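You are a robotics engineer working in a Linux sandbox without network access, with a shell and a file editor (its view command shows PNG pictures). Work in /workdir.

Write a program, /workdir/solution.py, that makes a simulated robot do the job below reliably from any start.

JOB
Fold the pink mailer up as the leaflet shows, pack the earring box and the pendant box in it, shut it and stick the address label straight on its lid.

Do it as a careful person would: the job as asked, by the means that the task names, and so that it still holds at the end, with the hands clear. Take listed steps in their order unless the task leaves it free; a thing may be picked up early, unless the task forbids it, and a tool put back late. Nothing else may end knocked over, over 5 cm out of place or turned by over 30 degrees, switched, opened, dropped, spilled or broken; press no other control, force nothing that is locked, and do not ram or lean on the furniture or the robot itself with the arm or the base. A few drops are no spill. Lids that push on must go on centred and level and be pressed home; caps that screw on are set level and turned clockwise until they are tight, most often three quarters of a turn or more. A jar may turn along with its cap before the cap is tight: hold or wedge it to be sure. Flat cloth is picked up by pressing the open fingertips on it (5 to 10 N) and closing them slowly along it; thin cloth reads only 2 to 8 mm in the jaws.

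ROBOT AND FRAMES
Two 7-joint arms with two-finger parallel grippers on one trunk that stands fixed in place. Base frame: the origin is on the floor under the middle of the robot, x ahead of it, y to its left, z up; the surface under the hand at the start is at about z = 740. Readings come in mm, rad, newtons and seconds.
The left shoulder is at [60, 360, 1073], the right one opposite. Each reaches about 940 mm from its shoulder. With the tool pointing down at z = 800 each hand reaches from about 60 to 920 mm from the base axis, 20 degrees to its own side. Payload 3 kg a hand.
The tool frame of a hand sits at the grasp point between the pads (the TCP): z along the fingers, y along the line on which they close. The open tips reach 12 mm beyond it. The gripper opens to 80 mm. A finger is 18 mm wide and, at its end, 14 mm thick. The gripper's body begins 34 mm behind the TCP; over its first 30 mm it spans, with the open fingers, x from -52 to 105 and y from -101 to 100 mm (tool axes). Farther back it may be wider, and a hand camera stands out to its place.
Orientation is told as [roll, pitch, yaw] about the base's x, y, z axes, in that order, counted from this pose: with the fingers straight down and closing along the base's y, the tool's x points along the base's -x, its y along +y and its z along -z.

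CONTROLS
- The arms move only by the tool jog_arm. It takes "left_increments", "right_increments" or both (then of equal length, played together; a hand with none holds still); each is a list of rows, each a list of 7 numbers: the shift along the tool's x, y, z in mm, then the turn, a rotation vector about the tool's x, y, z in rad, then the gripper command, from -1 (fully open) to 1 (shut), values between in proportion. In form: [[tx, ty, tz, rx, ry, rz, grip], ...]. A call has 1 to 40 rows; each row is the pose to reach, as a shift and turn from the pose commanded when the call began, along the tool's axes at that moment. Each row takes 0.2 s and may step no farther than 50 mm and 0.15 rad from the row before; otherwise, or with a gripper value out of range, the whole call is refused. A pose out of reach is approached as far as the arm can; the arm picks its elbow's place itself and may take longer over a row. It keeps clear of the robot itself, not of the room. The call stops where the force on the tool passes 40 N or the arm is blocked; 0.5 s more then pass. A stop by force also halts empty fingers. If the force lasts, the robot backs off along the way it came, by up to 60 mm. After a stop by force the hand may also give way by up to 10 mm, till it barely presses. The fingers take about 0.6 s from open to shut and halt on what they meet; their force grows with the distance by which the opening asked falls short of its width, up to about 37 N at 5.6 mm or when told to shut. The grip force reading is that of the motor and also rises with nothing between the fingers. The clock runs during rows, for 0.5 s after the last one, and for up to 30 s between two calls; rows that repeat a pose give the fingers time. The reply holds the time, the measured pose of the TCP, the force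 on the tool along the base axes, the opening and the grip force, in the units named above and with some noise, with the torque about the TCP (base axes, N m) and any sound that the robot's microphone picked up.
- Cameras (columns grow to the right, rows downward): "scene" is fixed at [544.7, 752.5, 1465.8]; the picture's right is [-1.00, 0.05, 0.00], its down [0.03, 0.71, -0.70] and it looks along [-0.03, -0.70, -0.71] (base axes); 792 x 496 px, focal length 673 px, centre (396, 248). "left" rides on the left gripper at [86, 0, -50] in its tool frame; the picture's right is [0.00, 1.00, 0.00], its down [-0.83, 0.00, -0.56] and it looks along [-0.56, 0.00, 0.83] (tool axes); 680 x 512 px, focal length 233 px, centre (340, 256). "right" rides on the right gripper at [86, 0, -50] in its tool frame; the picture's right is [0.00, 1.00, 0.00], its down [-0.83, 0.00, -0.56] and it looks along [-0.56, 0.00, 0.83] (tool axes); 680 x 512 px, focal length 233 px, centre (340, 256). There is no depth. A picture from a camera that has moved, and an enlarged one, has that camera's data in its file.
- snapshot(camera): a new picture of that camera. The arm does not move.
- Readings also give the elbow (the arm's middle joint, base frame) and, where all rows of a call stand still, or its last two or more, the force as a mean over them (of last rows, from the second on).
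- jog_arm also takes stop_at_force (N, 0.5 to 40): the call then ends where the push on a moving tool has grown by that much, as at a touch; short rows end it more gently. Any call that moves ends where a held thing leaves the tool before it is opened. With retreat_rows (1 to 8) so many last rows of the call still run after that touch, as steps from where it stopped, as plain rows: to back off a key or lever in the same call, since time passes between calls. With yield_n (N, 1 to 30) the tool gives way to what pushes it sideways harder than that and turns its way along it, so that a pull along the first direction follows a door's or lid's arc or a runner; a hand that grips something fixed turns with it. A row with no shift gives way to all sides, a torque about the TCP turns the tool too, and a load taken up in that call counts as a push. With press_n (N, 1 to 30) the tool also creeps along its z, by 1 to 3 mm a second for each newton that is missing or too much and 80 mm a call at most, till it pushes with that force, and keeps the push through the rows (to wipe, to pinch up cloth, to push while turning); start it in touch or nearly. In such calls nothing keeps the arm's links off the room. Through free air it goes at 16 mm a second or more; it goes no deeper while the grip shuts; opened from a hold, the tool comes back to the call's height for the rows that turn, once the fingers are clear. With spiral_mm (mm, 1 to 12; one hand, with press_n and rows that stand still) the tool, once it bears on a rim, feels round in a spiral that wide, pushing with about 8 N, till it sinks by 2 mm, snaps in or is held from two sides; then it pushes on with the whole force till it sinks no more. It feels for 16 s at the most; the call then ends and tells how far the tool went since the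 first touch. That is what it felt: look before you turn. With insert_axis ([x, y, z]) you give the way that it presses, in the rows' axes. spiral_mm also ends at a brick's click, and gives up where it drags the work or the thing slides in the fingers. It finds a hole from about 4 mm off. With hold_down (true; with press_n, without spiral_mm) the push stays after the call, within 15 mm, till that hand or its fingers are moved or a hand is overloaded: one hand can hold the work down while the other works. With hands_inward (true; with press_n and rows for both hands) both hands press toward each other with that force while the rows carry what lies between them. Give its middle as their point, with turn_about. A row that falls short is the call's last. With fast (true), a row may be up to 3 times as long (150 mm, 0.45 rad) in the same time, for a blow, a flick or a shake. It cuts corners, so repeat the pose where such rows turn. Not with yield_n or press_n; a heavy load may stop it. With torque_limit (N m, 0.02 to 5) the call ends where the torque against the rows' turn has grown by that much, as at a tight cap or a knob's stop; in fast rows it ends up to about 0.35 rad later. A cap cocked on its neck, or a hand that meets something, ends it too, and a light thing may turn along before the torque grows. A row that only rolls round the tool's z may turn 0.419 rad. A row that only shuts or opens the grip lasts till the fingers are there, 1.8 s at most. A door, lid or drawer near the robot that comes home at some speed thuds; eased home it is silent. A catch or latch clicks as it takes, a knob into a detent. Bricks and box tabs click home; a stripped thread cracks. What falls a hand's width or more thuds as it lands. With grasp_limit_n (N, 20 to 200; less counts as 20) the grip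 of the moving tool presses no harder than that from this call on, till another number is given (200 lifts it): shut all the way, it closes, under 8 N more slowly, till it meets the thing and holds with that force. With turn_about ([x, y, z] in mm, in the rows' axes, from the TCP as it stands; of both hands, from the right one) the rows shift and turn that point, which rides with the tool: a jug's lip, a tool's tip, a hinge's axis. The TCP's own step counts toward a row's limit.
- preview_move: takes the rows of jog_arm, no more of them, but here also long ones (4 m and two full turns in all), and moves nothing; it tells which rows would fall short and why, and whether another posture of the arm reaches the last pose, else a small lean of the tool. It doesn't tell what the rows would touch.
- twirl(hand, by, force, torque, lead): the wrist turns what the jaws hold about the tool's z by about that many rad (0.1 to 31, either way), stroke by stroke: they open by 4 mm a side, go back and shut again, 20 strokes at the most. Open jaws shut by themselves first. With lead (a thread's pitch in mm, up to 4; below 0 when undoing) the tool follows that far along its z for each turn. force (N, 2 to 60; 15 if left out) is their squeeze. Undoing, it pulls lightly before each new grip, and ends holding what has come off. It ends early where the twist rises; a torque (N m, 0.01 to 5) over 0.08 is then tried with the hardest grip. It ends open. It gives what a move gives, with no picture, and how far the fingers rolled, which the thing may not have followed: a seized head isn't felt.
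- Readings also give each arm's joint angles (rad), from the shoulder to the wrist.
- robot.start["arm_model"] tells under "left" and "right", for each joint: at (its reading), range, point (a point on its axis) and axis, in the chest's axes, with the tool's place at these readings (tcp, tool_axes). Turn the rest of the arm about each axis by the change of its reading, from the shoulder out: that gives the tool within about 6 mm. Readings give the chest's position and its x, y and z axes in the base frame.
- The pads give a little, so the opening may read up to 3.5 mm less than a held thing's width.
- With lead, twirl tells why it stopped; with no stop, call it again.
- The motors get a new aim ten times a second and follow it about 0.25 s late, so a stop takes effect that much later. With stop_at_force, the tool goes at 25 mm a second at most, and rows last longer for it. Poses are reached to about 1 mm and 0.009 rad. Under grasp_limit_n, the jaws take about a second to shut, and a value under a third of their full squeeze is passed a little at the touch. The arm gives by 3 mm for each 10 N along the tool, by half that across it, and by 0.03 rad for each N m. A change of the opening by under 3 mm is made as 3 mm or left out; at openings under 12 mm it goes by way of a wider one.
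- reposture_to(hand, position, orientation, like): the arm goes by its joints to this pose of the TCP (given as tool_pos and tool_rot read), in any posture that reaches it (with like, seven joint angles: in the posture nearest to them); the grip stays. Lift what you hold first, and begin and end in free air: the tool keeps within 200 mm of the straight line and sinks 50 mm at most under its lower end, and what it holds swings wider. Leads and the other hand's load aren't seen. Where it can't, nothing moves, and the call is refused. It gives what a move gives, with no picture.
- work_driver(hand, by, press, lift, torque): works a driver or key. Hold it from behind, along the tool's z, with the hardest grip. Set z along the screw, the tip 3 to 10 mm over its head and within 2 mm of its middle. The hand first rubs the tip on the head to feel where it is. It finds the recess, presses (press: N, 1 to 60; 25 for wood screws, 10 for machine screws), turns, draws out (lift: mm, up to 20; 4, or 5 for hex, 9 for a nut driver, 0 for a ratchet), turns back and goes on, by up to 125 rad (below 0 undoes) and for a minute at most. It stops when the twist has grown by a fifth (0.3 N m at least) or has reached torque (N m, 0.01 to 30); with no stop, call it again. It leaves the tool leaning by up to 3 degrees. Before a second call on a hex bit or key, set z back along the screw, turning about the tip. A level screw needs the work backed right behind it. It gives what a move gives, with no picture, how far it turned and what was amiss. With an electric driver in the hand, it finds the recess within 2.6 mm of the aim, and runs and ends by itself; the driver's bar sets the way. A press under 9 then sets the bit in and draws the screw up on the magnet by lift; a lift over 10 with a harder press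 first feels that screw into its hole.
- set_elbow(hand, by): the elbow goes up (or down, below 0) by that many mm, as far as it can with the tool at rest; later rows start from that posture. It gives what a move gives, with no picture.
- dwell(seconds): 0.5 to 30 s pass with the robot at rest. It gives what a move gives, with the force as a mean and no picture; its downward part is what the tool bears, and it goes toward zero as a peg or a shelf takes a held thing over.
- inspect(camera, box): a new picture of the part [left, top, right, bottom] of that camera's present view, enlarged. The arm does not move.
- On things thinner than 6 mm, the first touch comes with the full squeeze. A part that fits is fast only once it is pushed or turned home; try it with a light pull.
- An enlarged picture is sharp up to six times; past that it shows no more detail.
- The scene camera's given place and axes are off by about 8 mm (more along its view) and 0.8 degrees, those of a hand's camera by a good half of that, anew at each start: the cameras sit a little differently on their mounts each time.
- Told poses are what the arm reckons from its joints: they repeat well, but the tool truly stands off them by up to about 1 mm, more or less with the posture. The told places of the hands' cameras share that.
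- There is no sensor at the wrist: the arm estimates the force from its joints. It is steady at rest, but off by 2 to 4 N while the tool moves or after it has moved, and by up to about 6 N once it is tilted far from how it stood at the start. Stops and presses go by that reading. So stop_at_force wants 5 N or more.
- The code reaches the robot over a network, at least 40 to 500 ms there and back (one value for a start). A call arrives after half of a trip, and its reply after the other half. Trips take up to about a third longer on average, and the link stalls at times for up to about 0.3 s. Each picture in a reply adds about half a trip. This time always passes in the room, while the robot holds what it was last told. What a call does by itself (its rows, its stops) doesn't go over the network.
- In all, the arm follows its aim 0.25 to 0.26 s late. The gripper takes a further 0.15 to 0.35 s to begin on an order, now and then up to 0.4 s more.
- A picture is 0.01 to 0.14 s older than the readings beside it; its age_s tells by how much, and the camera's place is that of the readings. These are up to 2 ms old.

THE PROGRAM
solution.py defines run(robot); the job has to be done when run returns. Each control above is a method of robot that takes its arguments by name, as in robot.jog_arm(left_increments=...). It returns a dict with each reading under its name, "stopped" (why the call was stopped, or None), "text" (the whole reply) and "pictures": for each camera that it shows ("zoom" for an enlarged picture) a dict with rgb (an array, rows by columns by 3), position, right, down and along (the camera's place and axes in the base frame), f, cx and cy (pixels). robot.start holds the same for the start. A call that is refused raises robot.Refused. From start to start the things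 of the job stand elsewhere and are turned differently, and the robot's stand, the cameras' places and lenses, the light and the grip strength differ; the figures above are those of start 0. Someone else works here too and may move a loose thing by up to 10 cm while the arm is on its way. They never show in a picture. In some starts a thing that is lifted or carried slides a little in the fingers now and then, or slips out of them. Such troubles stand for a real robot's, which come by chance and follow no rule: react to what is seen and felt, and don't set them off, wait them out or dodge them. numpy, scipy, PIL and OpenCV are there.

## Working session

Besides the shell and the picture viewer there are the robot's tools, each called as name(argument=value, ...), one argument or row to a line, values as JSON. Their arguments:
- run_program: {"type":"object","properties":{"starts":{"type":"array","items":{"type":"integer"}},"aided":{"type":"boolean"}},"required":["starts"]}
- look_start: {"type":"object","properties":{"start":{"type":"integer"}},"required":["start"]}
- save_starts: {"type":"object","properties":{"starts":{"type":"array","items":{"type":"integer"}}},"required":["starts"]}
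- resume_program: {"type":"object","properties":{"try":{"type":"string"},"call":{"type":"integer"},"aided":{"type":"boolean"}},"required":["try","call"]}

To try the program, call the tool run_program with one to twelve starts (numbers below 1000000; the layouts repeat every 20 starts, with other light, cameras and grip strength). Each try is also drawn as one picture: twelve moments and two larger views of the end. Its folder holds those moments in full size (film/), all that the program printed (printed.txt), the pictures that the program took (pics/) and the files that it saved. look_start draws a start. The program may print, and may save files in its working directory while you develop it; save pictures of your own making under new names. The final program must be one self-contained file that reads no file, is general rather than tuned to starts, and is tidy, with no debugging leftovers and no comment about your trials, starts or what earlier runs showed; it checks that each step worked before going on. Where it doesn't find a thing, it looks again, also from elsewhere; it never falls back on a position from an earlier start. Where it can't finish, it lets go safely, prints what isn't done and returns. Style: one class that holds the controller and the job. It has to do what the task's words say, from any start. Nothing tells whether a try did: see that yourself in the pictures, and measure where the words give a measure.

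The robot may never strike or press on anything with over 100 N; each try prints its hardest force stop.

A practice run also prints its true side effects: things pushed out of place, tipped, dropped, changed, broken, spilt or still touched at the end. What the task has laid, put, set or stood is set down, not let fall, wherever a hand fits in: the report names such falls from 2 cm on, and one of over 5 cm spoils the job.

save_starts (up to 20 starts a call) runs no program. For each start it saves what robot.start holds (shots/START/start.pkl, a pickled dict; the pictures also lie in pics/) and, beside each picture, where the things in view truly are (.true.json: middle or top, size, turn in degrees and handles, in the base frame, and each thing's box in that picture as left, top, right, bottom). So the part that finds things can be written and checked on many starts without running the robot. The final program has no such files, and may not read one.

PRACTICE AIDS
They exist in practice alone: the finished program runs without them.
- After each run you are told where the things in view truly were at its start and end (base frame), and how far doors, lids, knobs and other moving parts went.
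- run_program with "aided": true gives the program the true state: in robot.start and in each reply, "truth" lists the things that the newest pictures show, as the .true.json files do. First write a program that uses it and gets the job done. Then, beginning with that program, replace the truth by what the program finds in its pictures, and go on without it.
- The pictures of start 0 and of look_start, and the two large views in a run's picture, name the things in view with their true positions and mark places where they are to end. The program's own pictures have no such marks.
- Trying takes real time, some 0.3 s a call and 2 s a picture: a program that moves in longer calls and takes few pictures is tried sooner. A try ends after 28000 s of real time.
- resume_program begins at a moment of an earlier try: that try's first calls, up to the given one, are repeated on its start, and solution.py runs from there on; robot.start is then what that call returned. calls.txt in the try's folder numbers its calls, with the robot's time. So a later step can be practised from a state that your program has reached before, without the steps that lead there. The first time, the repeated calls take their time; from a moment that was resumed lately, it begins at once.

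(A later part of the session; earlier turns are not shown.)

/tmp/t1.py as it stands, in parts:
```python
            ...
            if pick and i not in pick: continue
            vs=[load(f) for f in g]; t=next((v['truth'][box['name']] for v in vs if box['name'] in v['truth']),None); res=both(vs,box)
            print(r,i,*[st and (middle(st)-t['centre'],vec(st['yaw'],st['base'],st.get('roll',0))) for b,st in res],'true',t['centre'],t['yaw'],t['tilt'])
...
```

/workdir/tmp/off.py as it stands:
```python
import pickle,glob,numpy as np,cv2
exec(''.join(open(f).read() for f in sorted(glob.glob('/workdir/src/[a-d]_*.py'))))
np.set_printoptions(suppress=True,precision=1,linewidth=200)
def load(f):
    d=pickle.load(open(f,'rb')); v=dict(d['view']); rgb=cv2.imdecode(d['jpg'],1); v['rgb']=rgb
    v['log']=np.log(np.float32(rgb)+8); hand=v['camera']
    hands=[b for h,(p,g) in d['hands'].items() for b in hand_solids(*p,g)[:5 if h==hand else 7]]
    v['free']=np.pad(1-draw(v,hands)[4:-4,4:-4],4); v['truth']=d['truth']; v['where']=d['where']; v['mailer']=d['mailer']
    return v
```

resume_program(
  try="096_start2014",
  call=384,
  aided=true,
)

```text
start 2014: the program ran to its end; ended at 761 s after 41 calls; force stops 1, the hardest at 40 N; side effects: order earrings was dropped, not set down; earring box was let fall 6 cm into its place; picture: runs/114_start2014/film.png
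truly, at the start (base frame, mm): pink mailer middle [511.0, -32.0, 741.0], turned -104.0 degrees; earring box middle [495.0, 351.0, 760.0], turned -103.0 degrees; pink mailer inside top [515.0, -33.0, 743.0], turned -104.0 degrees; pendant box middle [602.0, 326.0, 760.0], turned -103.0 degrees; address label middle [538.0, -306.0, 815.0], turned -99.0 degrees; order board middle [553.0, 337.0, 745.0], turned -103.0 degrees; label feeder middle [581.0, -313.0, 777.0], turned -99.0 degrees; pink mailer right lid wing middle [651.0, -164.0, 741.0], turned to 0.0 degrees (shut 90.0, open 0.0); pink mailer left inner wall middle [555.0, 144.0, 741.0], turned to 0.0 degrees (shut 90.0, open 0.0); pink mailer left front ear middle [455.0, 89.0, 741.0], turned to -0.0 degrees (shut 90.0, open 0.0); pink mailer right back ear middle [567.0, -153.0, 741.0], turned to 0.0 degrees (shut 90.0, open 0.0); pink mailer left wall top middle [547.0, 111.0, 741.0], turned to 0.0 degrees (shut 90.0, open 0.0); pink mailer lid middle [673.0, -72.0, 741.0], turned to -0.0 degrees (shut 90.0, open 0.0); pink mailer left outer wall middle [538.0, 79.0, 741.0], turned to -0.0 degrees (shut 90.0, open 0.0); pink mailer tuck flap middle [750.0, -92.0, 741.0], turned to -0.0 degrees (shut 90.0, open 0.0); pink mailer back wall middle [593.0, -52.0, 741.0], turned to -0.0 degrees (shut 90.0, open 0.0)
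truly, at the end (base frame, mm): pink mailer middle [518.0, 6.0, 741.0], turned -90.0 degrees; earring box middle [538.0, 31.0, 752.0], turned -89.0 degrees; pink mailer inside top [522.0, 6.0, 743.0], turned -90.0 degrees; pendant box middle [521.0, -21.0, 752.0], turned -89.0 degrees; address label middle [538.0, -306.0, 815.0], turned -99.0 degrees; pink mailer left wall top middle [517.0, 86.0, 803.0], turned to 87.3 degrees (shut 90.0, open 0.0); pink mailer left lid wing middle [572.0, 101.0, 855.0], turned to 0.1 degrees (shut 90.0, open 0.0); pink mailer lid middle [573.0, 6.0, 855.0], turned to -0.0 degrees (shut 90.0, open 0.0); pink mailer left inner wall middle [517.0, 82.0, 773.0], turned to 92.0 degrees (shut 90.0, open 0.0); pink mailer left outer wall middle [517.0, 89.0, 772.0], turned to 89.5 degrees (shut 90.0, open 0.0); pink mailer left back ear middle [548.0, 86.0, 771.0], turned to 89.5 degrees (shut 90.0, open 0.0); pink mailer back wall middle [572.0, 6.0, 772.0], turned to 89.3 degrees (shut 90.0, open 0.0); pink mailer front wall middle [463.0, 5.0, 772.0], turned to 89.2 degrees (shut 90.0, open 0.0); pink mailer tuck flap middle [574.0, 6.0, 934.0], turned to 0.0 degrees (shut 90.0, open 0.0); pink mailer right wall top middle [519.0, -74.0, 803.0], turned to 88.0 degrees (shut 90.0, open 0.0); pink mailer right inner wall middle [518.0, -71.0, 773.0], turned to 91.3 degrees (shut 90.0, open 0.0)
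truly, parts that move: pink mailer right lid wing turns from 90 (shut) to 0 (open) degrees: 0 at the start, 0 to 0.6 on the way, 0.6 at the end; pink mailer left inner wall turns from 90 (shut) to 0 (open) degrees: 0 at the start, 0 to 107.4 on the way, 92 at the end; pink mailer left front ear turns from 90 (shut) to 0 (open) degrees: -0 at the start, -35.2 to 146.1 on the way, 89.5 at the end; pink mailer right back ear turns from 90 (shut) to 0 (open) degrees: 0 at the start, 0 to 144.1 on the way, 89.5 at the end; pink mailer left wall top turns from 90 (shut) to 0 (open) degrees: 0 at the start, -0.1 to 97.7 on the way, 87.3 at the end; pink mailer lid turns from 90 (shut) to 0 (open) degrees: -0 at the start, -0.2 to 0.1 on the way, -0 at the end; pink mailer left outer wall turns from 90 (shut) to 0 (open) degrees: -0 at the start, -0 to 90.4 on the way, 89.5 at the end; pink mailer tuck flap turns from 90 (shut) to 0 (open) degrees: -0 at the start, -0 to -0 on the way, 0 at the end
```

```bash
cd /workdir && sed -i "s/res=both(vs,box)/res=both(vs,box); t=t or dict(centre=[0,0,0],yaw=None,tilt=None)/" /tmp/t1.py; python3 /tmp/t1.py 113:2:3:4:5:6:7:8:9 | sed 's/array//g'; ./lv 114_2014 'DROP|FALLEN|inside|Trace|Error|Trouble|STOP|F#|HEARD' 200 | sed 's/array//g;s/drops:[0-9]*,exp:[0-9]*//' | tail -n +4
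```

```text
113 2 None (([513.3,   6.4, 760.5]), ([-89.7,  -2.1,  10. ])) true [0, 0, 0] None None
113 3 (([-0.4,  1.1,  4.9]), ([-78.6,   3.3,  -4.9])) None true [386.0, -26.0, 749.0] -80.0 0
113 4 (([-0.6, -0.4,  3.8]), ([-91.1,  -0.2,   2.9])) None true [518.0, 7.0, 752.0] -91.0 0
113 5 None (([530.8,   4.4, 758.1]), ([-89.5,  -0.5,   2.1])) true [0, 0, 0] None None
113 6 None (([-0.1, -0.3,  6.6]), ([-88.9,   0.9,   2.6])) true [522.0, 7.0, 752.0] -90.0 180
113 7 None None true [472.0, 135.0, 762.0] -92.0 90
113 8 None None true [472.0, 135.0, 762.0] -92.0 90
113 9 None None true [472.0, 135.0, 762.0] -92.0 90
DROP -24 -35 398
 FALLEN#418 cream (([-22.4, 18.7, 19.2]), ([-89.6, 0.7, 6.4])) true [-22.8 20. 12. ] -90.0 180 True
inside [-22.4 18.7 19.2] -90.0 180 [25, np.float64(-22.375932695329244)]
Traceback (most recent call last):
<run_path>.Trouble: the earring box is not between the fingers
```

```bash
cd /workdir && sed -i 's/^PLACES=.*/PLACES=[(-24,-74),(-24,-66),(-24,-58),(-24,-45),(-24,-26)]/' /tmp/x.py && ./mk2 x 96_2014 14
```

```text
resume 096_start2014 call 384
```

resume_program(
  try="096_start2014",
  call=384,
  aided=true,
)

```text
start 2014: the program ran to its end; ended at 808 s after 72 calls; force stops 0; side effects: none; picture: runs/115_start2014/film.png
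truly, at the start (base frame, mm): pink mailer middle [511.0, -32.0, 741.0], turned -104.0 degrees; earring box middle [495.0, 351.0, 760.0], turned -103.0 degrees; pink mailer inside top [515.0, -33.0, 743.0], turned -104.0 degrees; pendant box middle [602.0, 326.0, 760.0], turned -103.0 degrees; address label middle [538.0, -306.0, 815.0], turned -99.0 degrees; order board middle [553.0, 337.0, 745.0], turned -103.0 degrees; label feeder middle [581.0, -313.0, 777.0], turned -99.0 degrees; pink mailer right lid wing middle [651.0, -164.0, 741.0], turned to 0.0 degrees (shut 90.0, open 0.0); pink mailer left inner wall middle [555.0, 144.0, 741.0], turned to 0.0 degrees (shut 90.0, open 0.0); pink mailer left front ear middle [455.0, 89.0, 741.0], turned to -0.0 degrees (shut 90.0, open 0.0); pink mailer right back ear middle [567.0, -153.0, 741.0], turned to 0.0 degrees (shut 90.0, open 0.0); pink mailer left wall top middle [547.0, 111.0, 741.0], turned to 0.0 degrees (shut 90.0, open 0.0); pink mailer lid middle [673.0, -72.0, 741.0], turned to -0.0 degrees (shut 90.0, open 0.0); pink mailer left outer wall middle [538.0, 79.0, 741.0], turned to -0.0 degrees (shut 90.0, open 0.0); pink mailer tuck flap middle [750.0, -92.0, 741.0], turned to -0.0 degrees (shut 90.0, open 0.0); pink mailer back wall middle [593.0, -52.0, 741.0], turned to -0.0 degrees (shut 90.0, open 0.0)
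truly, at the end (base frame, mm): pink mailer middle [516.0, 21.0, 741.0], turned -91.0 degrees; earring box middle [526.0, 29.0, 752.0], turned -90.0 degrees; pink mailer inside top [520.0, 21.0, 743.0], turned -91.0 degrees; pendant box middle [520.0, -22.0, 752.0], turned -90.0 degrees; address label middle [538.0, -306.0, 815.0], turned -99.0 degrees; pink mailer lid middle [573.0, 21.0, 855.0], turned to -0.7 degrees (shut 90.0, open 0.0); pink mailer left wall top middle [517.0, 102.0, 803.0], turned to 87.3 degrees (shut 90.0, open 0.0); pink mailer left lid wing middle [574.0, 115.0, 855.0], turned to 0.1 degrees (shut 90.0, open 0.0); pink mailer left inner wall middle [517.0, 98.0, 773.0], turned to 92.0 degrees (shut 90.0, open 0.0); pink mailer left outer wall middle [517.0, 105.0, 772.0], turned to 89.5 degrees (shut 90.0, open 0.0); pink mailer left back ear middle [548.0, 101.0, 771.0], turned to 89.5 degrees (shut 90.0, open 0.0); pink mailer back wall middle [571.0, 21.0, 772.0], turned to 89.3 degrees (shut 90.0, open 0.0); pink mailer front wall middle [462.0, 22.0, 772.0], turned to 89.3 degrees (shut 90.0, open 0.0); pink mailer tuck flap middle [574.0, 21.0, 934.0], turned to 0.0 degrees (shut 90.0, open 0.0); pink mailer right wall top middle [516.0, -59.0, 803.0], turned to 88.0 degrees (shut 90.0, open 0.0); pink mailer right inner wall middle [516.0, -55.0, 773.0], turned to 91.3 degrees (shut 90.0, open 0.0)
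truly, parts that move: pink mailer right lid wing turns from 90 (shut) to 0 (open) degrees: 0 at the start, 0 to 0.6 on the way, 0.6 at the end; pink mailer left inner wall turns from 90 (shut) to 0 (open) degrees: 0 at the start, 0 to 92 on the way, 92 at the end; pink mailer left front ear turns from 90 (shut) to 0 (open) degrees: -0 at the start, -0 to 89.5 on the way, 89.5 at the end; pink mailer right back ear turns from 90 (shut) to 0 (open) degrees: 0 at the start, 0 to 89.5 on the way, 89.5 at the end; pink mailer left wall top turns from 90 (shut) to 0 (open) degrees: 0 at the start, 0 to 87.3 on the way, 87.3 at the end; pink mailer lid turns from 90 (shut) to 0 (open) degrees: -0 at the start, -0.7 to -0 on the way, -0.7 at the end; pink mailer left outer wall turns from 90 (shut) to 0 (open) degrees: -0 at the start, -0 to 89.5 on the way, 89.5 at the end; pink mailer tuck flap turns from 90 (shut) to 0 (open) degrees: -0 at the start, -0 to -0 on the way, 0 at the end
```

```bash
cd /workdir && ./lv 115_2014 'DROP|FALLEN|inside|Trace|Error|Trouble|STOP|F#|HEARD' 200 | sed 's/array//g;s/drops:[0-9]*,exp:[0-9]*//' | tail -n +4
```

```text
DROP -24 -74 398
 FALLEN#419 cream (([-33.4, -133. , 11.6]), ([-94.6, 0.4, -15.2])) true [-23.4 -75. 90. ] -91.0 0 False
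 F#430 put_in:1299,fetch_fallen:1328,pack:1339, earring box [511.1 52.6 -89.1 95.2 8.4] err [-5.9 -1.4 0.9]
 FALLEN#449 cream (([-22.3, 7.6, 18. ]), ([-90. , 0.5, 2.9])) true [-22.5 7.7 12. ] -90.0 180 True
inside [-22.3 7.6 18. ] -90.0 180 [25, np.float64(-22.325495256014204)]
Traceback (most recent call last):
<run_path>.Trouble: the earring box is not between the fingers
```

```bash
cd /workdir && ./mk2
```

```text
(no output)
```

run_program(
  starts=[3011,3012,3016],
  aided=true,
)

```text
start 3011: the program ran to its end; ended at 1068 s after 507 calls; force stops 0; side effects: none; picture: runs/116_start3011/film.png
truly, at the start (base frame, mm): pink mailer middle [511.0, 27.0, 741.0], turned -109.0 degrees; earring box middle [455.0, 313.0, 760.0], turned -75.0 degrees; pink mailer inside top [514.0, 26.0, 743.0], turned -109.0 degrees; pendant box middle [561.0, 342.0, 760.0], turned -75.0 degrees; address label middle [540.0, -343.0, 815.0], turned -75.0 degrees; order board middle [513.0, 329.0, 745.0], turned -75.0 degrees; pink mailer left inner wall middle [569.0, 199.0, 741.0], turned to 0.0 degrees (shut 90.0, open 0.0); pink mailer left front ear middle [466.0, 152.0, 741.0], turned to -0.0 degrees (shut 90.0, open 0.0); pink mailer left wall top middle [558.0, 167.0, 741.0], turned to 0.0 degrees (shut 90.0, open 0.0); pink mailer left outer wall middle [548.0, 135.0, 741.0], turned to -0.0 degrees (shut 90.0, open 0.0); pink mailer right lid wing middle [639.0, -117.0, 741.0], turned to 0.0 degrees (shut 90.0, open 0.0); pink mailer right back ear middle [556.0, -98.0, 741.0], turned to 0.0 degrees (shut 90.0, open 0.0); pink mailer lid middle [669.0, -27.0, 741.0], turned to -0.0 degrees (shut 90.0, open 0.0); pink mailer back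 wall middle [591.0, 0.0, 741.0], turned to -0.0 degrees (shut 90.0, open 0.0); pink mailer tuck flap middle [744.0, -53.0, 741.0], turned to -0.0 degrees (shut 90.0, open 0.0); pink mailer right outer wall middle [474.0, -81.0, 741.0], turned to -0.0 degrees (shut 90.0, open 0.0)
truly, at the end (base frame, mm): address label middle [524.0, 15.0, 802.0], turned -91.0 degrees; label feeder middle [582.0, -332.0, 777.0], turned -75.0 degrees; order board middle [513.0, 329.0, 745.0], turned -75.0 degrees; pink mailer left wall top middle [526.0, 116.0, 803.0], turned to 88.6 degrees (shut 90.0, open 0.0); pink mailer left outer wall middle [526.0, 120.0, 772.0], turned to 89.5 degrees (shut 90.0, open 0.0); pink mailer left inner wall middle [526.0, 113.0, 773.0], turned to 90.7 degrees (shut 90.0, open 0.0); pink mailer right wall top middle [525.0, -44.0, 803.0], turned to 89.1 degrees (shut 90.0, open 0.0); pink mailer lid middle [526.0, 36.0, 800.0], turned to 91.5 degrees (shut 90.0, open 0.0); pink mailer right outer wall middle [525.0, -47.0, 772.0], turned to 89.5 degrees (shut 90.0, open 0.0); pink mailer right inner wall middle [525.0, -40.0, 773.0], turned to 90.3 degrees (shut 90.0, open 0.0); pink mailer right lid wing middle [526.0, -36.0, 778.0], turned to 90.2 degrees (shut 90.0, open 0.0); pink mailer front wall middle [471.0, 37.0, 772.0], turned to 89.4 degrees (shut 90.0, open 0.0); pink mailer tuck flap middle [474.0, 37.0, 771.0], turned to 88.1 degrees (shut 90.0, open 0.0); pink mailer back wall middle [579.0, 36.0, 772.0], turned to 91.0 degrees (shut 90.0, open 0.0); black jar lid middle [660.0, 590.0, 747.0], turned 90.0 degrees
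truly, parts that move: pink mailer left inner wall turns from 90 (shut) to 0 (open) degrees: 0 at the start, 0 to 109.9 on the way, 90.7 at the end; pink mailer left front ear turns from 90 (shut) to 0 (open) degrees: -0 at the start, -34 to 146.8 on the way, 89.5 at the end; pink mailer left wall top turns from 90 (shut) to 0 (open) degrees: 0 at the start, -0.2 to 99 on the way, 88.6 at the end; pink mailer left outer wall turns from 90 (shut) to 0 (open) degrees: -0 at the start, -0 to 90.4 on the way, 89.5 at the end; pink mailer right lid wing turns from 90 (shut) to 0 (open) degrees: 0 at the start, 0 to 153.9 on the way, 90.2 at the end; pink mailer right back ear turns from 90 (shut) to 0 (open) degrees: 0 at the start, 0 to 146.6 on the way, 89.5 at the end; pink mailer lid turns from 90 (shut) to 0 (open) degrees: -0 at the start, -1.7 to 91.5 on the way, 91.5 at the end; pink mailer back wall turns from 90 (shut) to 0 (open) degrees: -0 at the start, -0 to 91.3 on the way, 91 at the end
The mailer is folded, packed, shut and labelled.

start 3012: the program ran to its end; ended at 1170 s after 569 calls; force stops 1, the hardest at 41 N; side effects: none; picture: runs/116_start3012/film.png
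truly, at the start (base frame, mm): pink mailer middle [473.0, -28.0, 741.0], turned -69.0 degrees; earring box middle [534.0, 352.0, 760.0], turned -114.0 degrees; pink mailer inside top [477.0, -26.0, 743.0], turned -69.0 degrees; pendant box middle [635.0, 307.0, 760.0], turned -114.0 degrees; address label middle [558.0, -312.0, 815.0], turned -65.0 degrees; label feeder middle [597.0, -294.0, 777.0], turned -65.0 degrees; order board middle [589.0, 328.0, 745.0], turned -114.0 degrees; pink mailer right inner wall middle [538.0, -197.0, 741.0], turned to 0.0 degrees (shut 90.0, open 0.0); pink mailer right wall top middle [526.0, -166.0, 741.0], turned to 0.0 degrees (shut 90.0, open 0.0); pink mailer right back ear middle [588.0, -94.0, 741.0], turned to 0.0 degrees (shut 90.0, open 0.0); pink mailer right outer wall middle [514.0, -134.0, 741.0], turned to -0.0 degrees (shut 90.0, open 0.0); pink mailer right lid wing middle [663.0, -55.0, 741.0], turned to 0.0 degrees (shut 90.0, open 0.0); pink mailer left lid wing middle [595.0, 121.0, 741.0], turned to 0.0 degrees (shut 90.0, open 0.0); pink mailer right front ear middle [433.0, -154.0, 741.0], turned to -0.0 degrees (shut 90.0, open 0.0); pink mailer left back ear middle [513.0, 99.0, 741.0], turned to 0.0 degrees (shut 90.0, open 0.0); pink mailer back wall middle [552.0, 3.0, 741.0], turned to -0.0 degrees (shut 90.0, open 0.0)
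truly, at the end (base frame, mm): address label middle [522.0, 18.0, 802.0], turned -90.0 degrees; label feeder middle [597.0, -294.0, 777.0], turned -65.0 degrees; order board middle [589.0, 328.0, 745.0], turned -114.0 degrees; pink mailer left wall top middle [524.0, 119.0, 803.0], turned to 88.3 degrees (shut 90.0, open 0.0); pink mailer left outer wall middle [524.0, 122.0, 772.0], turned to 89.5 degrees (shut 90.0, open 0.0); pink mailer left inner wall middle [524.0, 115.0, 773.0], turned to 91.0 degrees (shut 90.0, open 0.0); pink mailer left lid wing middle [525.0, 110.0, 778.0], turned to 92.6 degrees (shut 90.0, open 0.0); pink mailer right wall top middle [524.0, -42.0, 803.0], turned to 88.1 degrees (shut 90.0, open 0.0); pink mailer lid middle [524.0, 39.0, 800.0], turned to 91.5 degrees (shut 90.0, open 0.0); pink mailer right outer wall middle [524.0, -45.0, 772.0], turned to 89.5 degrees (shut 90.0, open 0.0); pink mailer front wall middle [470.0, 38.0, 772.0], turned to 89.4 degrees (shut 90.0, open 0.0); pink mailer tuck flap middle [473.0, 38.0, 771.0], turned to 88.1 degrees (shut 90.0, open 0.0); pink mailer right inner wall middle [524.0, -38.0, 773.0], turned to 91.2 degrees (shut 90.0, open 0.0); pink mailer right lid wing middle [525.0, -32.0, 778.0], turned to 92.2 degrees (shut 90.0, open 0.0); pink mailer back wall middle [577.0, 39.0, 772.0], turned to 91.0 degrees (shut 90.0, open 0.0); black jar lid middle [660.0, 590.0, 747.0], turned 90.0 degrees
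truly, parts that move: pink mailer right inner wall turns from 90 (shut) to 0 (open) degrees: 0 at the start, 0 to 108.6 on the way, 91.2 at the end; pink mailer right wall top turns from 90 (shut) to 0 (open) degrees: 0 at the start, -0.2 to 99.3 on the way, 88.1 at the end; pink mailer right back ear turns from 90 (shut) to 0 (open) degrees: 0 at the start, 0 to 144.6 on the way, 89.5 at the end; pink mailer right outer wall turns from 90 (shut) to 0 (open) degrees: -0 at the start, -0 to 90.4 on the way, 89.5 at the end; pink mailer right lid wing turns from 90 (shut) to 0 (open) degrees: 0 at the start, 0 to 156.3 on the way, 92.2 at the end; pink mailer left lid wing turns from 90 (shut) to 0 (open) degrees: 0 at the start, -0.5 to 157 on the way, 92.6 at the end; pink mailer right front ear turns from 90 (shut) to 0 (open) degrees: -0 at the start, -33.6 to 146.8 on the way, 89.5 at the end; pink mailer left back ear turns from 90 (shut) to 0 (open) degrees: 0 at the start, 0 to 150.1 on the way, 89.5 at the end
Could not pack the pendant box: the pendant box is not between the fingers
The mailer is folded, packed, shut and labelled.

start 3016: the program ran to its end; ended at 1163 s after 611 calls; force stops 0; side effects: none; picture: runs/116_start3016/film.png
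truly, at the start (base frame, mm): pink mailer middle [473.0, -6.0, 741.0], turned -65.0 degrees; earring box middle [489.0, 330.0, 760.0], turned -86.0 degrees; pink mailer inside top [476.0, -4.0, 743.0], turned -65.0 degrees; pendant box middle [599.0, 338.0, 760.0], turned -86.0 degrees; address label middle [543.0, -299.0, 815.0], turned -102.0 degrees; order board middle [549.0, 334.0, 745.0], turned -86.0 degrees; pink mailer right inner wall middle [548.0, -171.0, 741.0], turned to 0.0 degrees (shut 90.0, open 0.0); pink mailer right wall top middle [535.0, -140.0, 741.0], turned to 0.0 degrees (shut 90.0, open 0.0); label feeder middle [585.0, -308.0, 777.0], turned -102.0 degrees; pink mailer right outer wall middle [520.0, -110.0, 741.0], turned to -0.0 degrees (shut 90.0, open 0.0); pink mailer right back ear middle [591.0, -65.0, 741.0], turned to 0.0 degrees (shut 90.0, open 0.0); pink mailer left inner wall middle [397.0, 158.0, 741.0], turned to 0.0 degrees (shut 90.0, open 0.0); pink mailer left lid wing middle [585.0, 150.0, 741.0], turned to 0.0 degrees (shut 90.0, open 0.0); pink mailer left back ear middle [505.0, 123.0, 741.0], turned to 0.0 degrees (shut 90.0, open 0.0); pink mailer left wall top middle [411.0, 128.0, 741.0], turned to 0.0 degrees (shut 90.0, open 0.0); pink mailer right lid wing middle [664.0, -22.0, 741.0], turned to 0.0 degrees (shut 90.0, open 0.0)
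truly, at the end (base frame, mm): address label middle [518.0, 12.0, 802.0], turned -90.0 degrees; label feeder middle [585.0, -308.0, 777.0], turned -102.0 degrees; order board middle [549.0, 334.0, 745.0], turned -86.0 degrees; pink mailer left wall top middle [521.0, 114.0, 803.0], turned to 89.4 degrees (shut 90.0, open 0.0); pink mailer left outer wall middle [521.0, 117.0, 772.0], turned to 89.5 degrees (shut 90.0, open 0.0); pink mailer left inner wall middle [521.0, 110.0, 773.0], turned to 89.9 degrees (shut 90.0, open 0.0); pink mailer right wall top middle [520.0, -47.0, 803.0], turned to 89.6 degrees (shut 90.0, open 0.0); pink mailer lid middle [521.0, 33.0, 800.0], turned to 91.5 degrees (shut 90.0, open 0.0); pink mailer right outer wall middle [520.0, -50.0, 772.0], turned to 89.5 degrees (shut 90.0, open 0.0); pink mailer right inner wall middle [520.0, -43.0, 773.0], turned to 89.7 degrees (shut 90.0, open 0.0); pink mailer right lid wing middle [521.0, -38.0, 778.0], turned to 90.7 degrees (shut 90.0, open 0.0); pink mailer front wall middle [466.0, 34.0, 772.0], turned to 89.4 degrees (shut 90.0, open 0.0); pink mailer tuck flap middle [469.0, 34.0, 771.0], turned to 88.1 degrees (shut 90.0, open 0.0); pink mailer back wall middle [574.0, 33.0, 772.0], turned to 91.0 degrees (shut 90.0, open 0.0)
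truly, parts that move: pink mailer right inner wall turns from 90 (shut) to 0 (open) degrees: 0 at the start, 0 to 108.7 on the way, 89.7 at the end; pink mailer right wall top turns from 90 (shut) to 0 (open) degrees: 0 at the start, -0.1 to 99.5 on the way, 89.6 at the end; pink mailer right outer wall turns from 90 (shut) to 0 (open) degrees: -0 at the start, -0 to 90.4 on the way, 89.5 at the end; pink mailer right back ear turns from 90 (shut) to 0 (open) degrees: 0 at the start, 0 to 147 on the way, 89.5 at the end; pink mailer left inner wall turns from 90 (shut) to 0 (open) degrees: 0 at the start, 0 to 108.6 on the way, 89.9 at the end; pink mailer left lid wing turns from 90 (shut) to 0 (open) degrees: 0 at the start, -0.5 to 156.3 on the way, 92 at the end; pink mailer left back ear turns from 90 (shut) to 0 (open) degrees: 0 at the start, 0 to 147.7 on the way, 89.5 at the end; pink mailer left wall top turns from 90 (shut) to 0 (open) degrees: 0 at the start, -0.1 to 97.9 on the way, 89.4 at the end
Could not fold the left back ear in: the left back ear stands at 4 degrees
Could not pack the earring box: the earring box is not between the fingers
The mailer is folded, packed, shut and labelled.
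```

```bash
cd /workdir && for s in 3011 3012 3016; do echo == $s; ./lv 116_$s 'PRINT|Trace|Error|STOP|RECOVER|F#.*(put_in)|^mounts' 200; done
```

```text
== 3011
 STOP 290 jog_arm stopped in row 6 (right hand): the held thing left the tool; the commanded pose is now the measured one | follow:1566,squeeze_wall:1118,lock_right_wall:1217,attempt:667
 F#332 put_in:1299,pack:1337 pendant box [516.9 7.2 -89.8 93.8 -0. ] err [0.9 -1.8 -0.8]
 F#363 put_in:1299,pack:1337 earring box [516.7 57.2 -90.3 89.1 -4.1] err [1.7 -1.8 -1.3]
PRINT The mailer is folded, packed, shut and labelled.
mounts {'left': array([-1.8, 5.1, -5. , -0.1, -0.2, -0.2]), 'right': array([4. , -0.4, -17.4, 0.3, 0. , -0. ])} t=1068
== 3012
 STOP 231 jog_arm stopped in row 6 (left hand): the held thing left the tool; the commanded pose is now the measured one | follow:1566,squeeze_wall:1118,lock_left_wall:1166,attempt:667
 STOP 296 jog_arm stopped in row 1 (right hand): the force on the tool passed its limit at 41 N (the readings are from after the stop); the commanded pose is now the measured one | follow:1566,grip:80
 STOP 332 jog_arm stopped in row 8 (left hand): the held thing left the tool; the commanded pose is now the measured one | follow:1566,put_in:1296,pack:1337,attempt:667
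PRINT Could not pack the pendant box: the pendant box is not between the fingers
RECOVER 333
 F#384 put_in:1299,fetch_fallen:1328,pack:1339 pendant box [521.5 6.7 -87.8 90.6 4.8] err [2.5 -1.3 1.2]
 F#426 put_in:1299,pack:1337 earring box [518.2 56.8 -89.3 93. -1.1] err [0.2 -1.2 0.7]
PRINT The mailer is folded, packed, shut and labelled.
mounts {'left': array([-1.2, 3.3, 0.1, -0.4, 0.2, -0.3]), 'right': array([4.6, 2.1, -7.9, 0.1, -0.2, -0.1])} t=1169
== 3016
RECOVER 153
PRINT Could not fold the left back ear in: the left back ear stands at 4 degrees
RECOVER 175
 F#379 put_in:1299,pack:1337 pendant box [517.2 3.6 -89.3 90.2 -2.7] err [-0.8 -0.4 -0.3]
PRINT Could not pack the earring box: the earring box is not between the fingers
RECOVER 402
 STOP 406 jog_arm stopped in row 1 (left hand): the held thing left the tool; the commanded pose is now the measured one | follow:1566,go:799,shift:802,rise:819
 F#457 put_in:1299,fetch_fallen:1328,pack:1339 earring box [521.1 53.6 -90.1 88.7 1.7] err [2.1 0.6 -0.1]
PRINT The mailer is folded, packed, shut and labelled.
mounts {'left': array([-3.7, -0.2, -7.2, 0. , 0.1, 0. ]), 'right': array([1.6, 5.2, -11. , -0.3, 0. , 0.3])} t=1163
```

```bash
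cd /workdir; ./lv 116_3016 '.' 170 | sed -n '/^=== 14/,/RECOVER/p' | tail -14; ./lv 116_3016 '.' 170 | grep -A7 'RECOVER 402'; ./lv 116_3016 '.' 190 | sed -n '/^=== 6/,/^=== 7/p' | cut -c1-190 | head -60
```

```text
=== 14 pack the earring box #388 t=742
 m#389 close_in:939,pick_off_board:1248,pack:1336 l[0. 0. 200.] e[-0.1 0.4 0.6] a0.2 F[0 0 0] g79.5 oF[0 0 0] q4:0.54 
 F#391 close_in:940,pick_off_board:1248,pack:1336 earring box [488.3 330. -85.7 23. 0. ] err [-0.7 0. 0.3]
 m#392 close_in:947,pick_off_board:1248,pack:1336 l[0. -6. 110.] e[0. 0.5 0.2] a0.3 F[0 -1 0] g71.5 oF[0 1 0] q4:0.39 
 F#394 close_in:948,pick_off_board:1248,pack:1336 earring box [488.5 329.8 -85.4 23.4 0. ] err [-0.5 -0.2 0.6]
 m#395 close_in:947,pick_off_board:1248,pack:1336 l[0. -6. 55.] e[0.4 0.3 0.3] a0.3 F[1 -1 1] g71.5 oF[0 0 1] q4:0.41 
 F#397 close_in:948,pick_off_board:1248,pack:1336 earring box [488.6 329.8 -85.7 23. 0. ] err [-0.4 -0.2 0.3]
 m#398 pick:1232,pick_off_board:1252,pack:1336 l[0. -6. 39.] e[0.2 0.1 0.4] a0.3 F[0 1 2] g71.5 oF[0 0 1] q4:0.42 
 m#399 pick:1233,pick_off_board:1252,pack:1336 l[0. -6. 18.] e[0.1 -0.1 0.8] a0.3 F[-1 0 0] g71.5 oF[0 0 1] q4:0.44 
 m#400 pick:1234,pick_off_board:1252,pack:1336 l[0. -6. 18.] e[0. -0.1 0.2] a0.3 F[-1 0 -1] g46.5 oF[0 0 1] q4:0.44 
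 m#401 pick:1237,pick_off_board:1252,pack:1336 l[0. -6. 30.] e[0.2 0.1 0.6] a0.2 F[1 0 -1] g46.5 oF[0 0 1] q4:0.42 
 m#402 pick:1238,pick_off_board:1252,pack:1336 l[0. -6. 88.] e[0.5 0.1 0.4] a0.3 F[-1 0 -2] g41.0 oF[0 -1 0] q4:0.39 
PRINT Could not pack the earring box: the earring box is not between the fingers
RECOVER 402
RECOVER 402
 STOP 406 jog_arm stopped in row 1 (left hand): the held thing left the tool; the commanded pose is now the measured one | follow:1566,go:799,shift:802,rise:819
 m#407 put_back:706,let_go:692,recover:676,recover:1552 l[0.5 -5.9 96.4] e[0.1 0.2 -0.4] a0.0 F[1 -1 -1] g0.0 oF[0 0 0] q4:0.39 
 m#408 put_back:706,let_go:692,recover:676,recover:1552 l[0.5 -5.9 108.4] e[-0.2 -0.1 -0.7] a0.1 F[0 0 -1] g0.0 oF[0 0 1] q4:0.39 
 m#409 put_back:708,let_go:692,recover:676,recover:1552 l[0. -6. 93.] e[-0.2 -0.6 -0.6] a0.2 F[1 0 0] g0.0 oF[0 1 1] q4:0.39 
 m#410 put_back:709,let_go:692,recover:676,recover:1552 l[0. -6. 33.] e[0.1 0. 0.3] a0.2 F[-1 1 -1] g0.0 oF[0 1 1] q4:0.42 
 m#411 put_back:710,let_go:692,recover:676,recover:1552 l[0. -6. 20.] e[0.4 -0.3 8.2] a0.1 F[-3 -6 21] g0.0 oF[0 1 1] q4:0.43 
 m#412 let_go:694,recover:676,recover:1552 l[0. -6. 20.] e[0.7 -0.3 8.5] a0.1 F[-1 0 2] g26.0 oF[-1 0 1] q4:0.43 
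=== 6 fold the left back ear in #129 t=275
 m#130 fold_back_ear:1037 r[116. 26. 130.] e[-0.2 0.3 -0.6] a0.2 F[-1 0 0] g79.8 oF[0 0 -1] q4:0.63 
 m#131 fold_back_ear:1038 l[-110. 83. 130.] e[-0.6 0.2 -0.3] a0.2 F[0 0 -1] g79.5 oF[0 0 0] q4:0.66 
 L#133 fold_back_ear:1039 l sh0.91 (432.4,-0.8,-83.4)±0.1 err[-0.6 0.2 0.6] tilt0
 m#134 hold_down:836,fold_back_ear:1040 r[116. 26. 7.6] e[-0.6 0.3 -0.1] a0.1 F[-1 0 1] g79.8 oF[1 1 -2] q4:0.68 
 m#135 hold_down:837,fold_back_ear:1040 r[116. 26. -3.9] e[-0.3 0.1 7.2] a0.3 F[2 -7 20] g79.8 oF[1 1 -2] q4:0.69 
 m#136 lift_edge:991,fold_back_ear:1044 l[-96. 83. 6.7] e[0.3 -0.5 0.5] a0.2 F[1 0 -1] g79.5 oF[2 -7 21] q4:0.73 
 m#137 lift_edge:992,fold_back_ear:1044 l[-96. 83. 1.7] e[0.3 -0.4 0.8] a0.2 F[1 -1 -1] g79.5 oF[2 -7 21] q4:0.74 
 m#138 feel_edge:981,lift_edge:994,fold_back_ear:1044 l[-86.8 83. 1.7] e[-2.6 -0.2 0.6] a0.2 F[-4 -1 0] g80.0 oF[2 -6 20] q4:0.75 
 m#139 lift_edge:995,fold_back_ear:1044 l[-75.6 83. 36.4] e[-0.2 -0.3 0.2] a0.2 F[1 -1 0] g79.5 oF[2 -6 20] q4:0.75 
 m#141 fold_back_ear:1046 l[-90.6 83. 36.4] e[-0.6 -0.8 0.4] a0.1 F[2 -1 1] g79.5 oF[2 -5 20] q4:0.71 
 m#142 fold_back_ear:1048 l[-110.4 83. 8. ] e[-0.3 -0.3 0.3] a0.2 F[0 -1 0] g45.5 oF[2 -6 20] q4:0.72 
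 m#143 fold_back_ear:1050 l[-24.5 83. 22. ] e[-0.3 -0.5 0.1] a0.2 F[0 0 1] g45.5 oF[2 -5 20] q4:0.90 
 m#145 fold_back_ear:1052 l[-75.3 83. 36.4] e[-0.1 0. 0.4] a0.1 F[0 0 0] g45.5 oF[2 -5 20] q4:0.77 
 m#146 fold_back_ear:1053 l[-75.3 83. 44.4] e[-0.1 -1.1 0.4] a0.2 F[1 -1 -3] g45.5 oF[1 -5 19] q4:0.76 
 m#147 fold_back_ear:1053 l[-75.3 83. 110. ] e[-1. -0.5 -0.4] a0.1 F[2 -1 0] g45.5 oF[1 -4 18] q4:0.73 
 m#148 fold_back_ear:1054 l[-70. 130. 120.] e[-0.1 -0.2 0.4] a0.3 F[-2 0 0] g45.5 oF[1 -5 20] q4:0.89 
 L#150 fold_back_ear:1055 l sh0.95 (433.1,-0.7,-83.5)±0.2 err[-0.9 0.3 0.5] tilt0 lbe*=4±1/3
 m#151 fold_back_ear:1056 l[-170. 40. 130.] e[0.5 -0.1 -0.2] a0.3 F[2 -1 0] g45.5 oF[1 -5 19] q4:0.43 
 m#152 fold_back_ear:1057 r[116. 25.4 4.1] e[-0.6 0.3 -0.4] a0.0 F[-1 -1 0] g79.8 oF[2 -1 0] q4:0.69 
 m#153 fold_back_ear:1057 r[116. 25.4 130. ] e[-0.2 -0.1 -0.2] a0.1 F[-1 0 -1] g79.8 oF[2 -2 1] q4:0.62 
RECOVER 153
 m#157 let_go:694,recover:676,recover:1552,require:906,fold_back_ear:1058 l[-169.4 40.3 129.7] e[-0.1 -0.2 0.1] a0.1 F[2 -2 1] g51.5 oF[-1 -1 0] q4:0.43 
 m#158 let_go:696,recover:676,recover:1552,require:906,fold_back_ear:1058 l[-169.4 40.4 144.7] e[-0.2 -0.1 0.3] a0.1 F[0 0 -1] g51.5 oF[-1 0 0] q4:0.43 
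 m#159 let_go:697,recover:676,recover:1552,require:906,fold_back_ear:1058 l[-169.4 40.6 194.7] e[-0.7 -0.8 0.4] a0.2 F[-2 0 -1] g51.5 oF[-1 0 0] q4:0.46 
 m#160 let_go:694,recover:676,recover:1552,require:906,fold_back_ear:1058 r[115.4 25.3 129.8] e[-0.1 0.1 -0.1] a0.1 F[-1 0 0] g79.8 oF[-2 0 -1] q4:0.62 
 m#161 let_go:696,recover:676,recover:1552,require:906,fold_back_ear:1058 r[115.4 26.4 144.8] e[-0.2 0.3 -0.1] a0.1 F[0 0 0] g79.8 oF[-2 0 -1] q4:0.63 
 m#162 let_go:697,recover:676,recover:1552,require:906,fold_back_ear:1058 r[115.4 30. 194.7] e[0.3 0.6 0.5] a0.1 F[-1 -1 1] g79.8 oF[-1 0 -1] q4:0.67 
 m#163 let_go:700,recover:676,recover:1552,require:906,fold_back_ear:1058 l[-169.4 40.6 202.7] e[-0.3 -0.5 0. ] a0.1 F[0 -2 -1] g51.5 oF[-1 0 1] q4:0.47 
 m#164 let_go:700,recover:676,recover:1552,require:906,fold_back_ear:1058 l[-169.4 40.6 214.7] e[0.2 -0.8 -0.3] a0.0 F[0 -1 -2] g51.5 oF[-1 -1 1] q4:0.48 
 m#166 settle:796,park:826,let_go:702,recover:676,recover:1552,require:906,fold_back_ear:1058 l[-323.3 84.1 260. ] e[1.1 0.9 0.1] a0.5 F[-1 -1 -2] g79.5 oF[0 -1 2] q4:0.48 
 m#166 park:826,let_go:702,recover:676,recover:1552,require:906,fold_back_ear:1058 l[-323.3 84.1 260. ] e[1.1 0.9 0.1] a0.5 F[-1 -1 -2] g79.5 oF[0 -1 2] q4:0.48 
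 m#168 let_go:700,recover:676,recover:1552,require:906,fold_back_ear:1058 r[115.4 30. 202.7] e[0.4 0.2 -0.4] a0.2 F[-1 0 -1] g79.8 oF[-1 0 0] q4:0.67 
 m#169 let_go:700,recover:676,recover:1552,require:906,fold_back_ear:1058 r[115.4 30. 214.7] e[0.1 0.5 0.6] a0.1 F[0 0 0] g79.8 oF[-1 0 0] q4:0.68 
 m#170 park:826,let_go:702,recover:676,recover:1552,require:906,fold_back_ear:1058 r[332.5 9.3 260. ] e[0.6 0. -0.2] a0.5 F[-1 1 0] g79.8 oF[-1 1 -1] q4:0.48 
 L#175 recover:681,recover:1552,require:906,fold_back_ear:1058 r sh0.87 (433.3,0.5,-83.6)±0.2 err[-0.7 1.5 0.4] tilt0 lbe*=4±0/3
 L#175 recover:681,recover:1552,require:906,fold_back_ear:1058 r sh0.88 (433.3,0.5,-83.6)±0.2 err[-0.7 1.5 0.4] tilt0 lbe*=4±0/3
PRINT Could not fold the left back ear in: the left back ear stands at 4 degrees
RECOVER 175
 m#179 let_go:694,recover:676,recover:1552 l[-321.6 83.9 259.7] e[0. -0. 0.] a0.0 F[0 1 0] g79.5 oF[-1 1 1] q4:0.48 
 m#180 let_go:696,recover:676,recover:1552 l[-321.6 83.9 274.7] e[0.2 -0. -0.2] a0.1 F[0 -1 1] g79.5 oF[-1 1 1] q4:0.50 
 m#181 let_go:697,recover:676,recover:1552 l[-321.6 83.9 324.7] e[0.1 0.1 0.7] a0.0 F[0 -1 -1] g79.5 oF[-1 1 1] q4:0.58 
 m#182 let_go:694,recover:676,recover:1552 r[333.2 10.4 260.3] e[0.1 -0. 0. ] a0.0 F[-1 1 1] g79.8 oF[0 -1 -1] q4:0.48 
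 m#183 let_go:696,recover:676,recover:1552 r[333.3 10.4 275.3] e[-0. -0.5 -0.1] a0.0 F[0 -2 -1] g79.8 oF[0 -1 -1] q4:0.50 
 m#184 let_go:697,recover:676,recover:1552 r[333.5 10.3 325.3] e[0.1 -0.7 -0.1] a0.0 F[0 0 0] g79.8 oF[1 0 -1] q4:0.58 
 m#185 let_go:700,recover:676,recover:1552 l[-321.6 83.9 332.7] e[-0. -0.3 0.4] a0.0 F[1 -2 0] g79.5 oF[0 0 0] q4:0.60 
 m#186 let_go:700,recover:676,recover:1552 l[-321.6 83.9 344.7] e[0.2 -0.1 -0.1] a0.0 F[0 -1 -2] g79.5 oF[0 0 0] q4:0.62 
 m#187 park:826,let_go:702,recover:676,recover:1552 l[-322.2 83.4 260. ] e[-0.8 -0. 0.3] a0.3 F[0 0 -1] g79.5 oF[0 -1 0] q4:0.48 
 m#188 let_go:700,recover:676,recover:1552 r[333.5 10.3 333.3] e[0. -0.9 -0.1] a0.0 F[1 -1 0] g79.8 oF[0 0 -1] q4:0.60 
 m#189 let_go:700,recover:676,recover:1552 r[333.5 10.3 345.3] e[-0.2 -0.8 -0.6] a0.0 F[0 0 0] g79.8 oF[0 0 -1] q4:0.62 
 m#190 park:826,let_go:702,recover:676,recover:1552 r[333.7 9.3 260. ] e[0.4 -1.4 0. ] a0.5 F[-1 1 1] g79.8 oF[0 -2 0] q4:0.48 
 L#194 recover:681,recover:1552 r sh0.85 (433.2,0.8,-83.6)±0.2 err[-0.8 1.8 0.4] tilt0 lbe*=4±1/3
 L#194 recover:681,recover:1552 r sh0.85 (433.2,0.8,-83.6)±0.2 err[-0.8 1.8 0.4] tilt0 lbe*=4±1/3
 m#196 settle:796,fold_back_ear:1037 r[116. 26. 130.] e[-0.2 -0.1 0.2] a0.4 F[-1 0 0] g79.8 oF[1 -1 -1] q4:0.58 
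 m#196 fold_back_ear:1037 r[116. 26. 130.] e[-0.2 -0.1 0.2] a0.4 F[-1 0 0] g79.8 oF[1 -1 -1] q4:0.58 
 m#197 fold_back_ear:1038 l[-110. 83. 130.] e[-1. 0.4 0.6] a0.3 F[1 -2 0] g79.5 oF[-1 -2 1] q4:0.66 
 L#199 fold_back_ear:1039 l sh0.90 (433.0,-0.4,-83.5)±0.1 err[-1. 0.6 0.5] tilt0
 m#200 hold_down:836,fold_back_ear:1040 r[116. 26. 7.6] e[0.6 -0.4 0.8] a0.5 F[0 -1 1] g79.8 oF[1 -1 -1] q4:0.67 
 m#201 hold_down:837,fold_back_ear:1040 r[116. 26. -3.9] e[0.5 0.2 7.1] a0.6 F[2 -6 19] g79.5 oF[1 -2 -1] q4:0.67 
 m#202 lift_edge:991,fold_back_ear:1044 l[-96. 83. 6.7] e[-0.2 -0.1 1. ] a0.3 F[-1 -1 -1] g79.5 oF[2 -6 20] q4:0.72 
```

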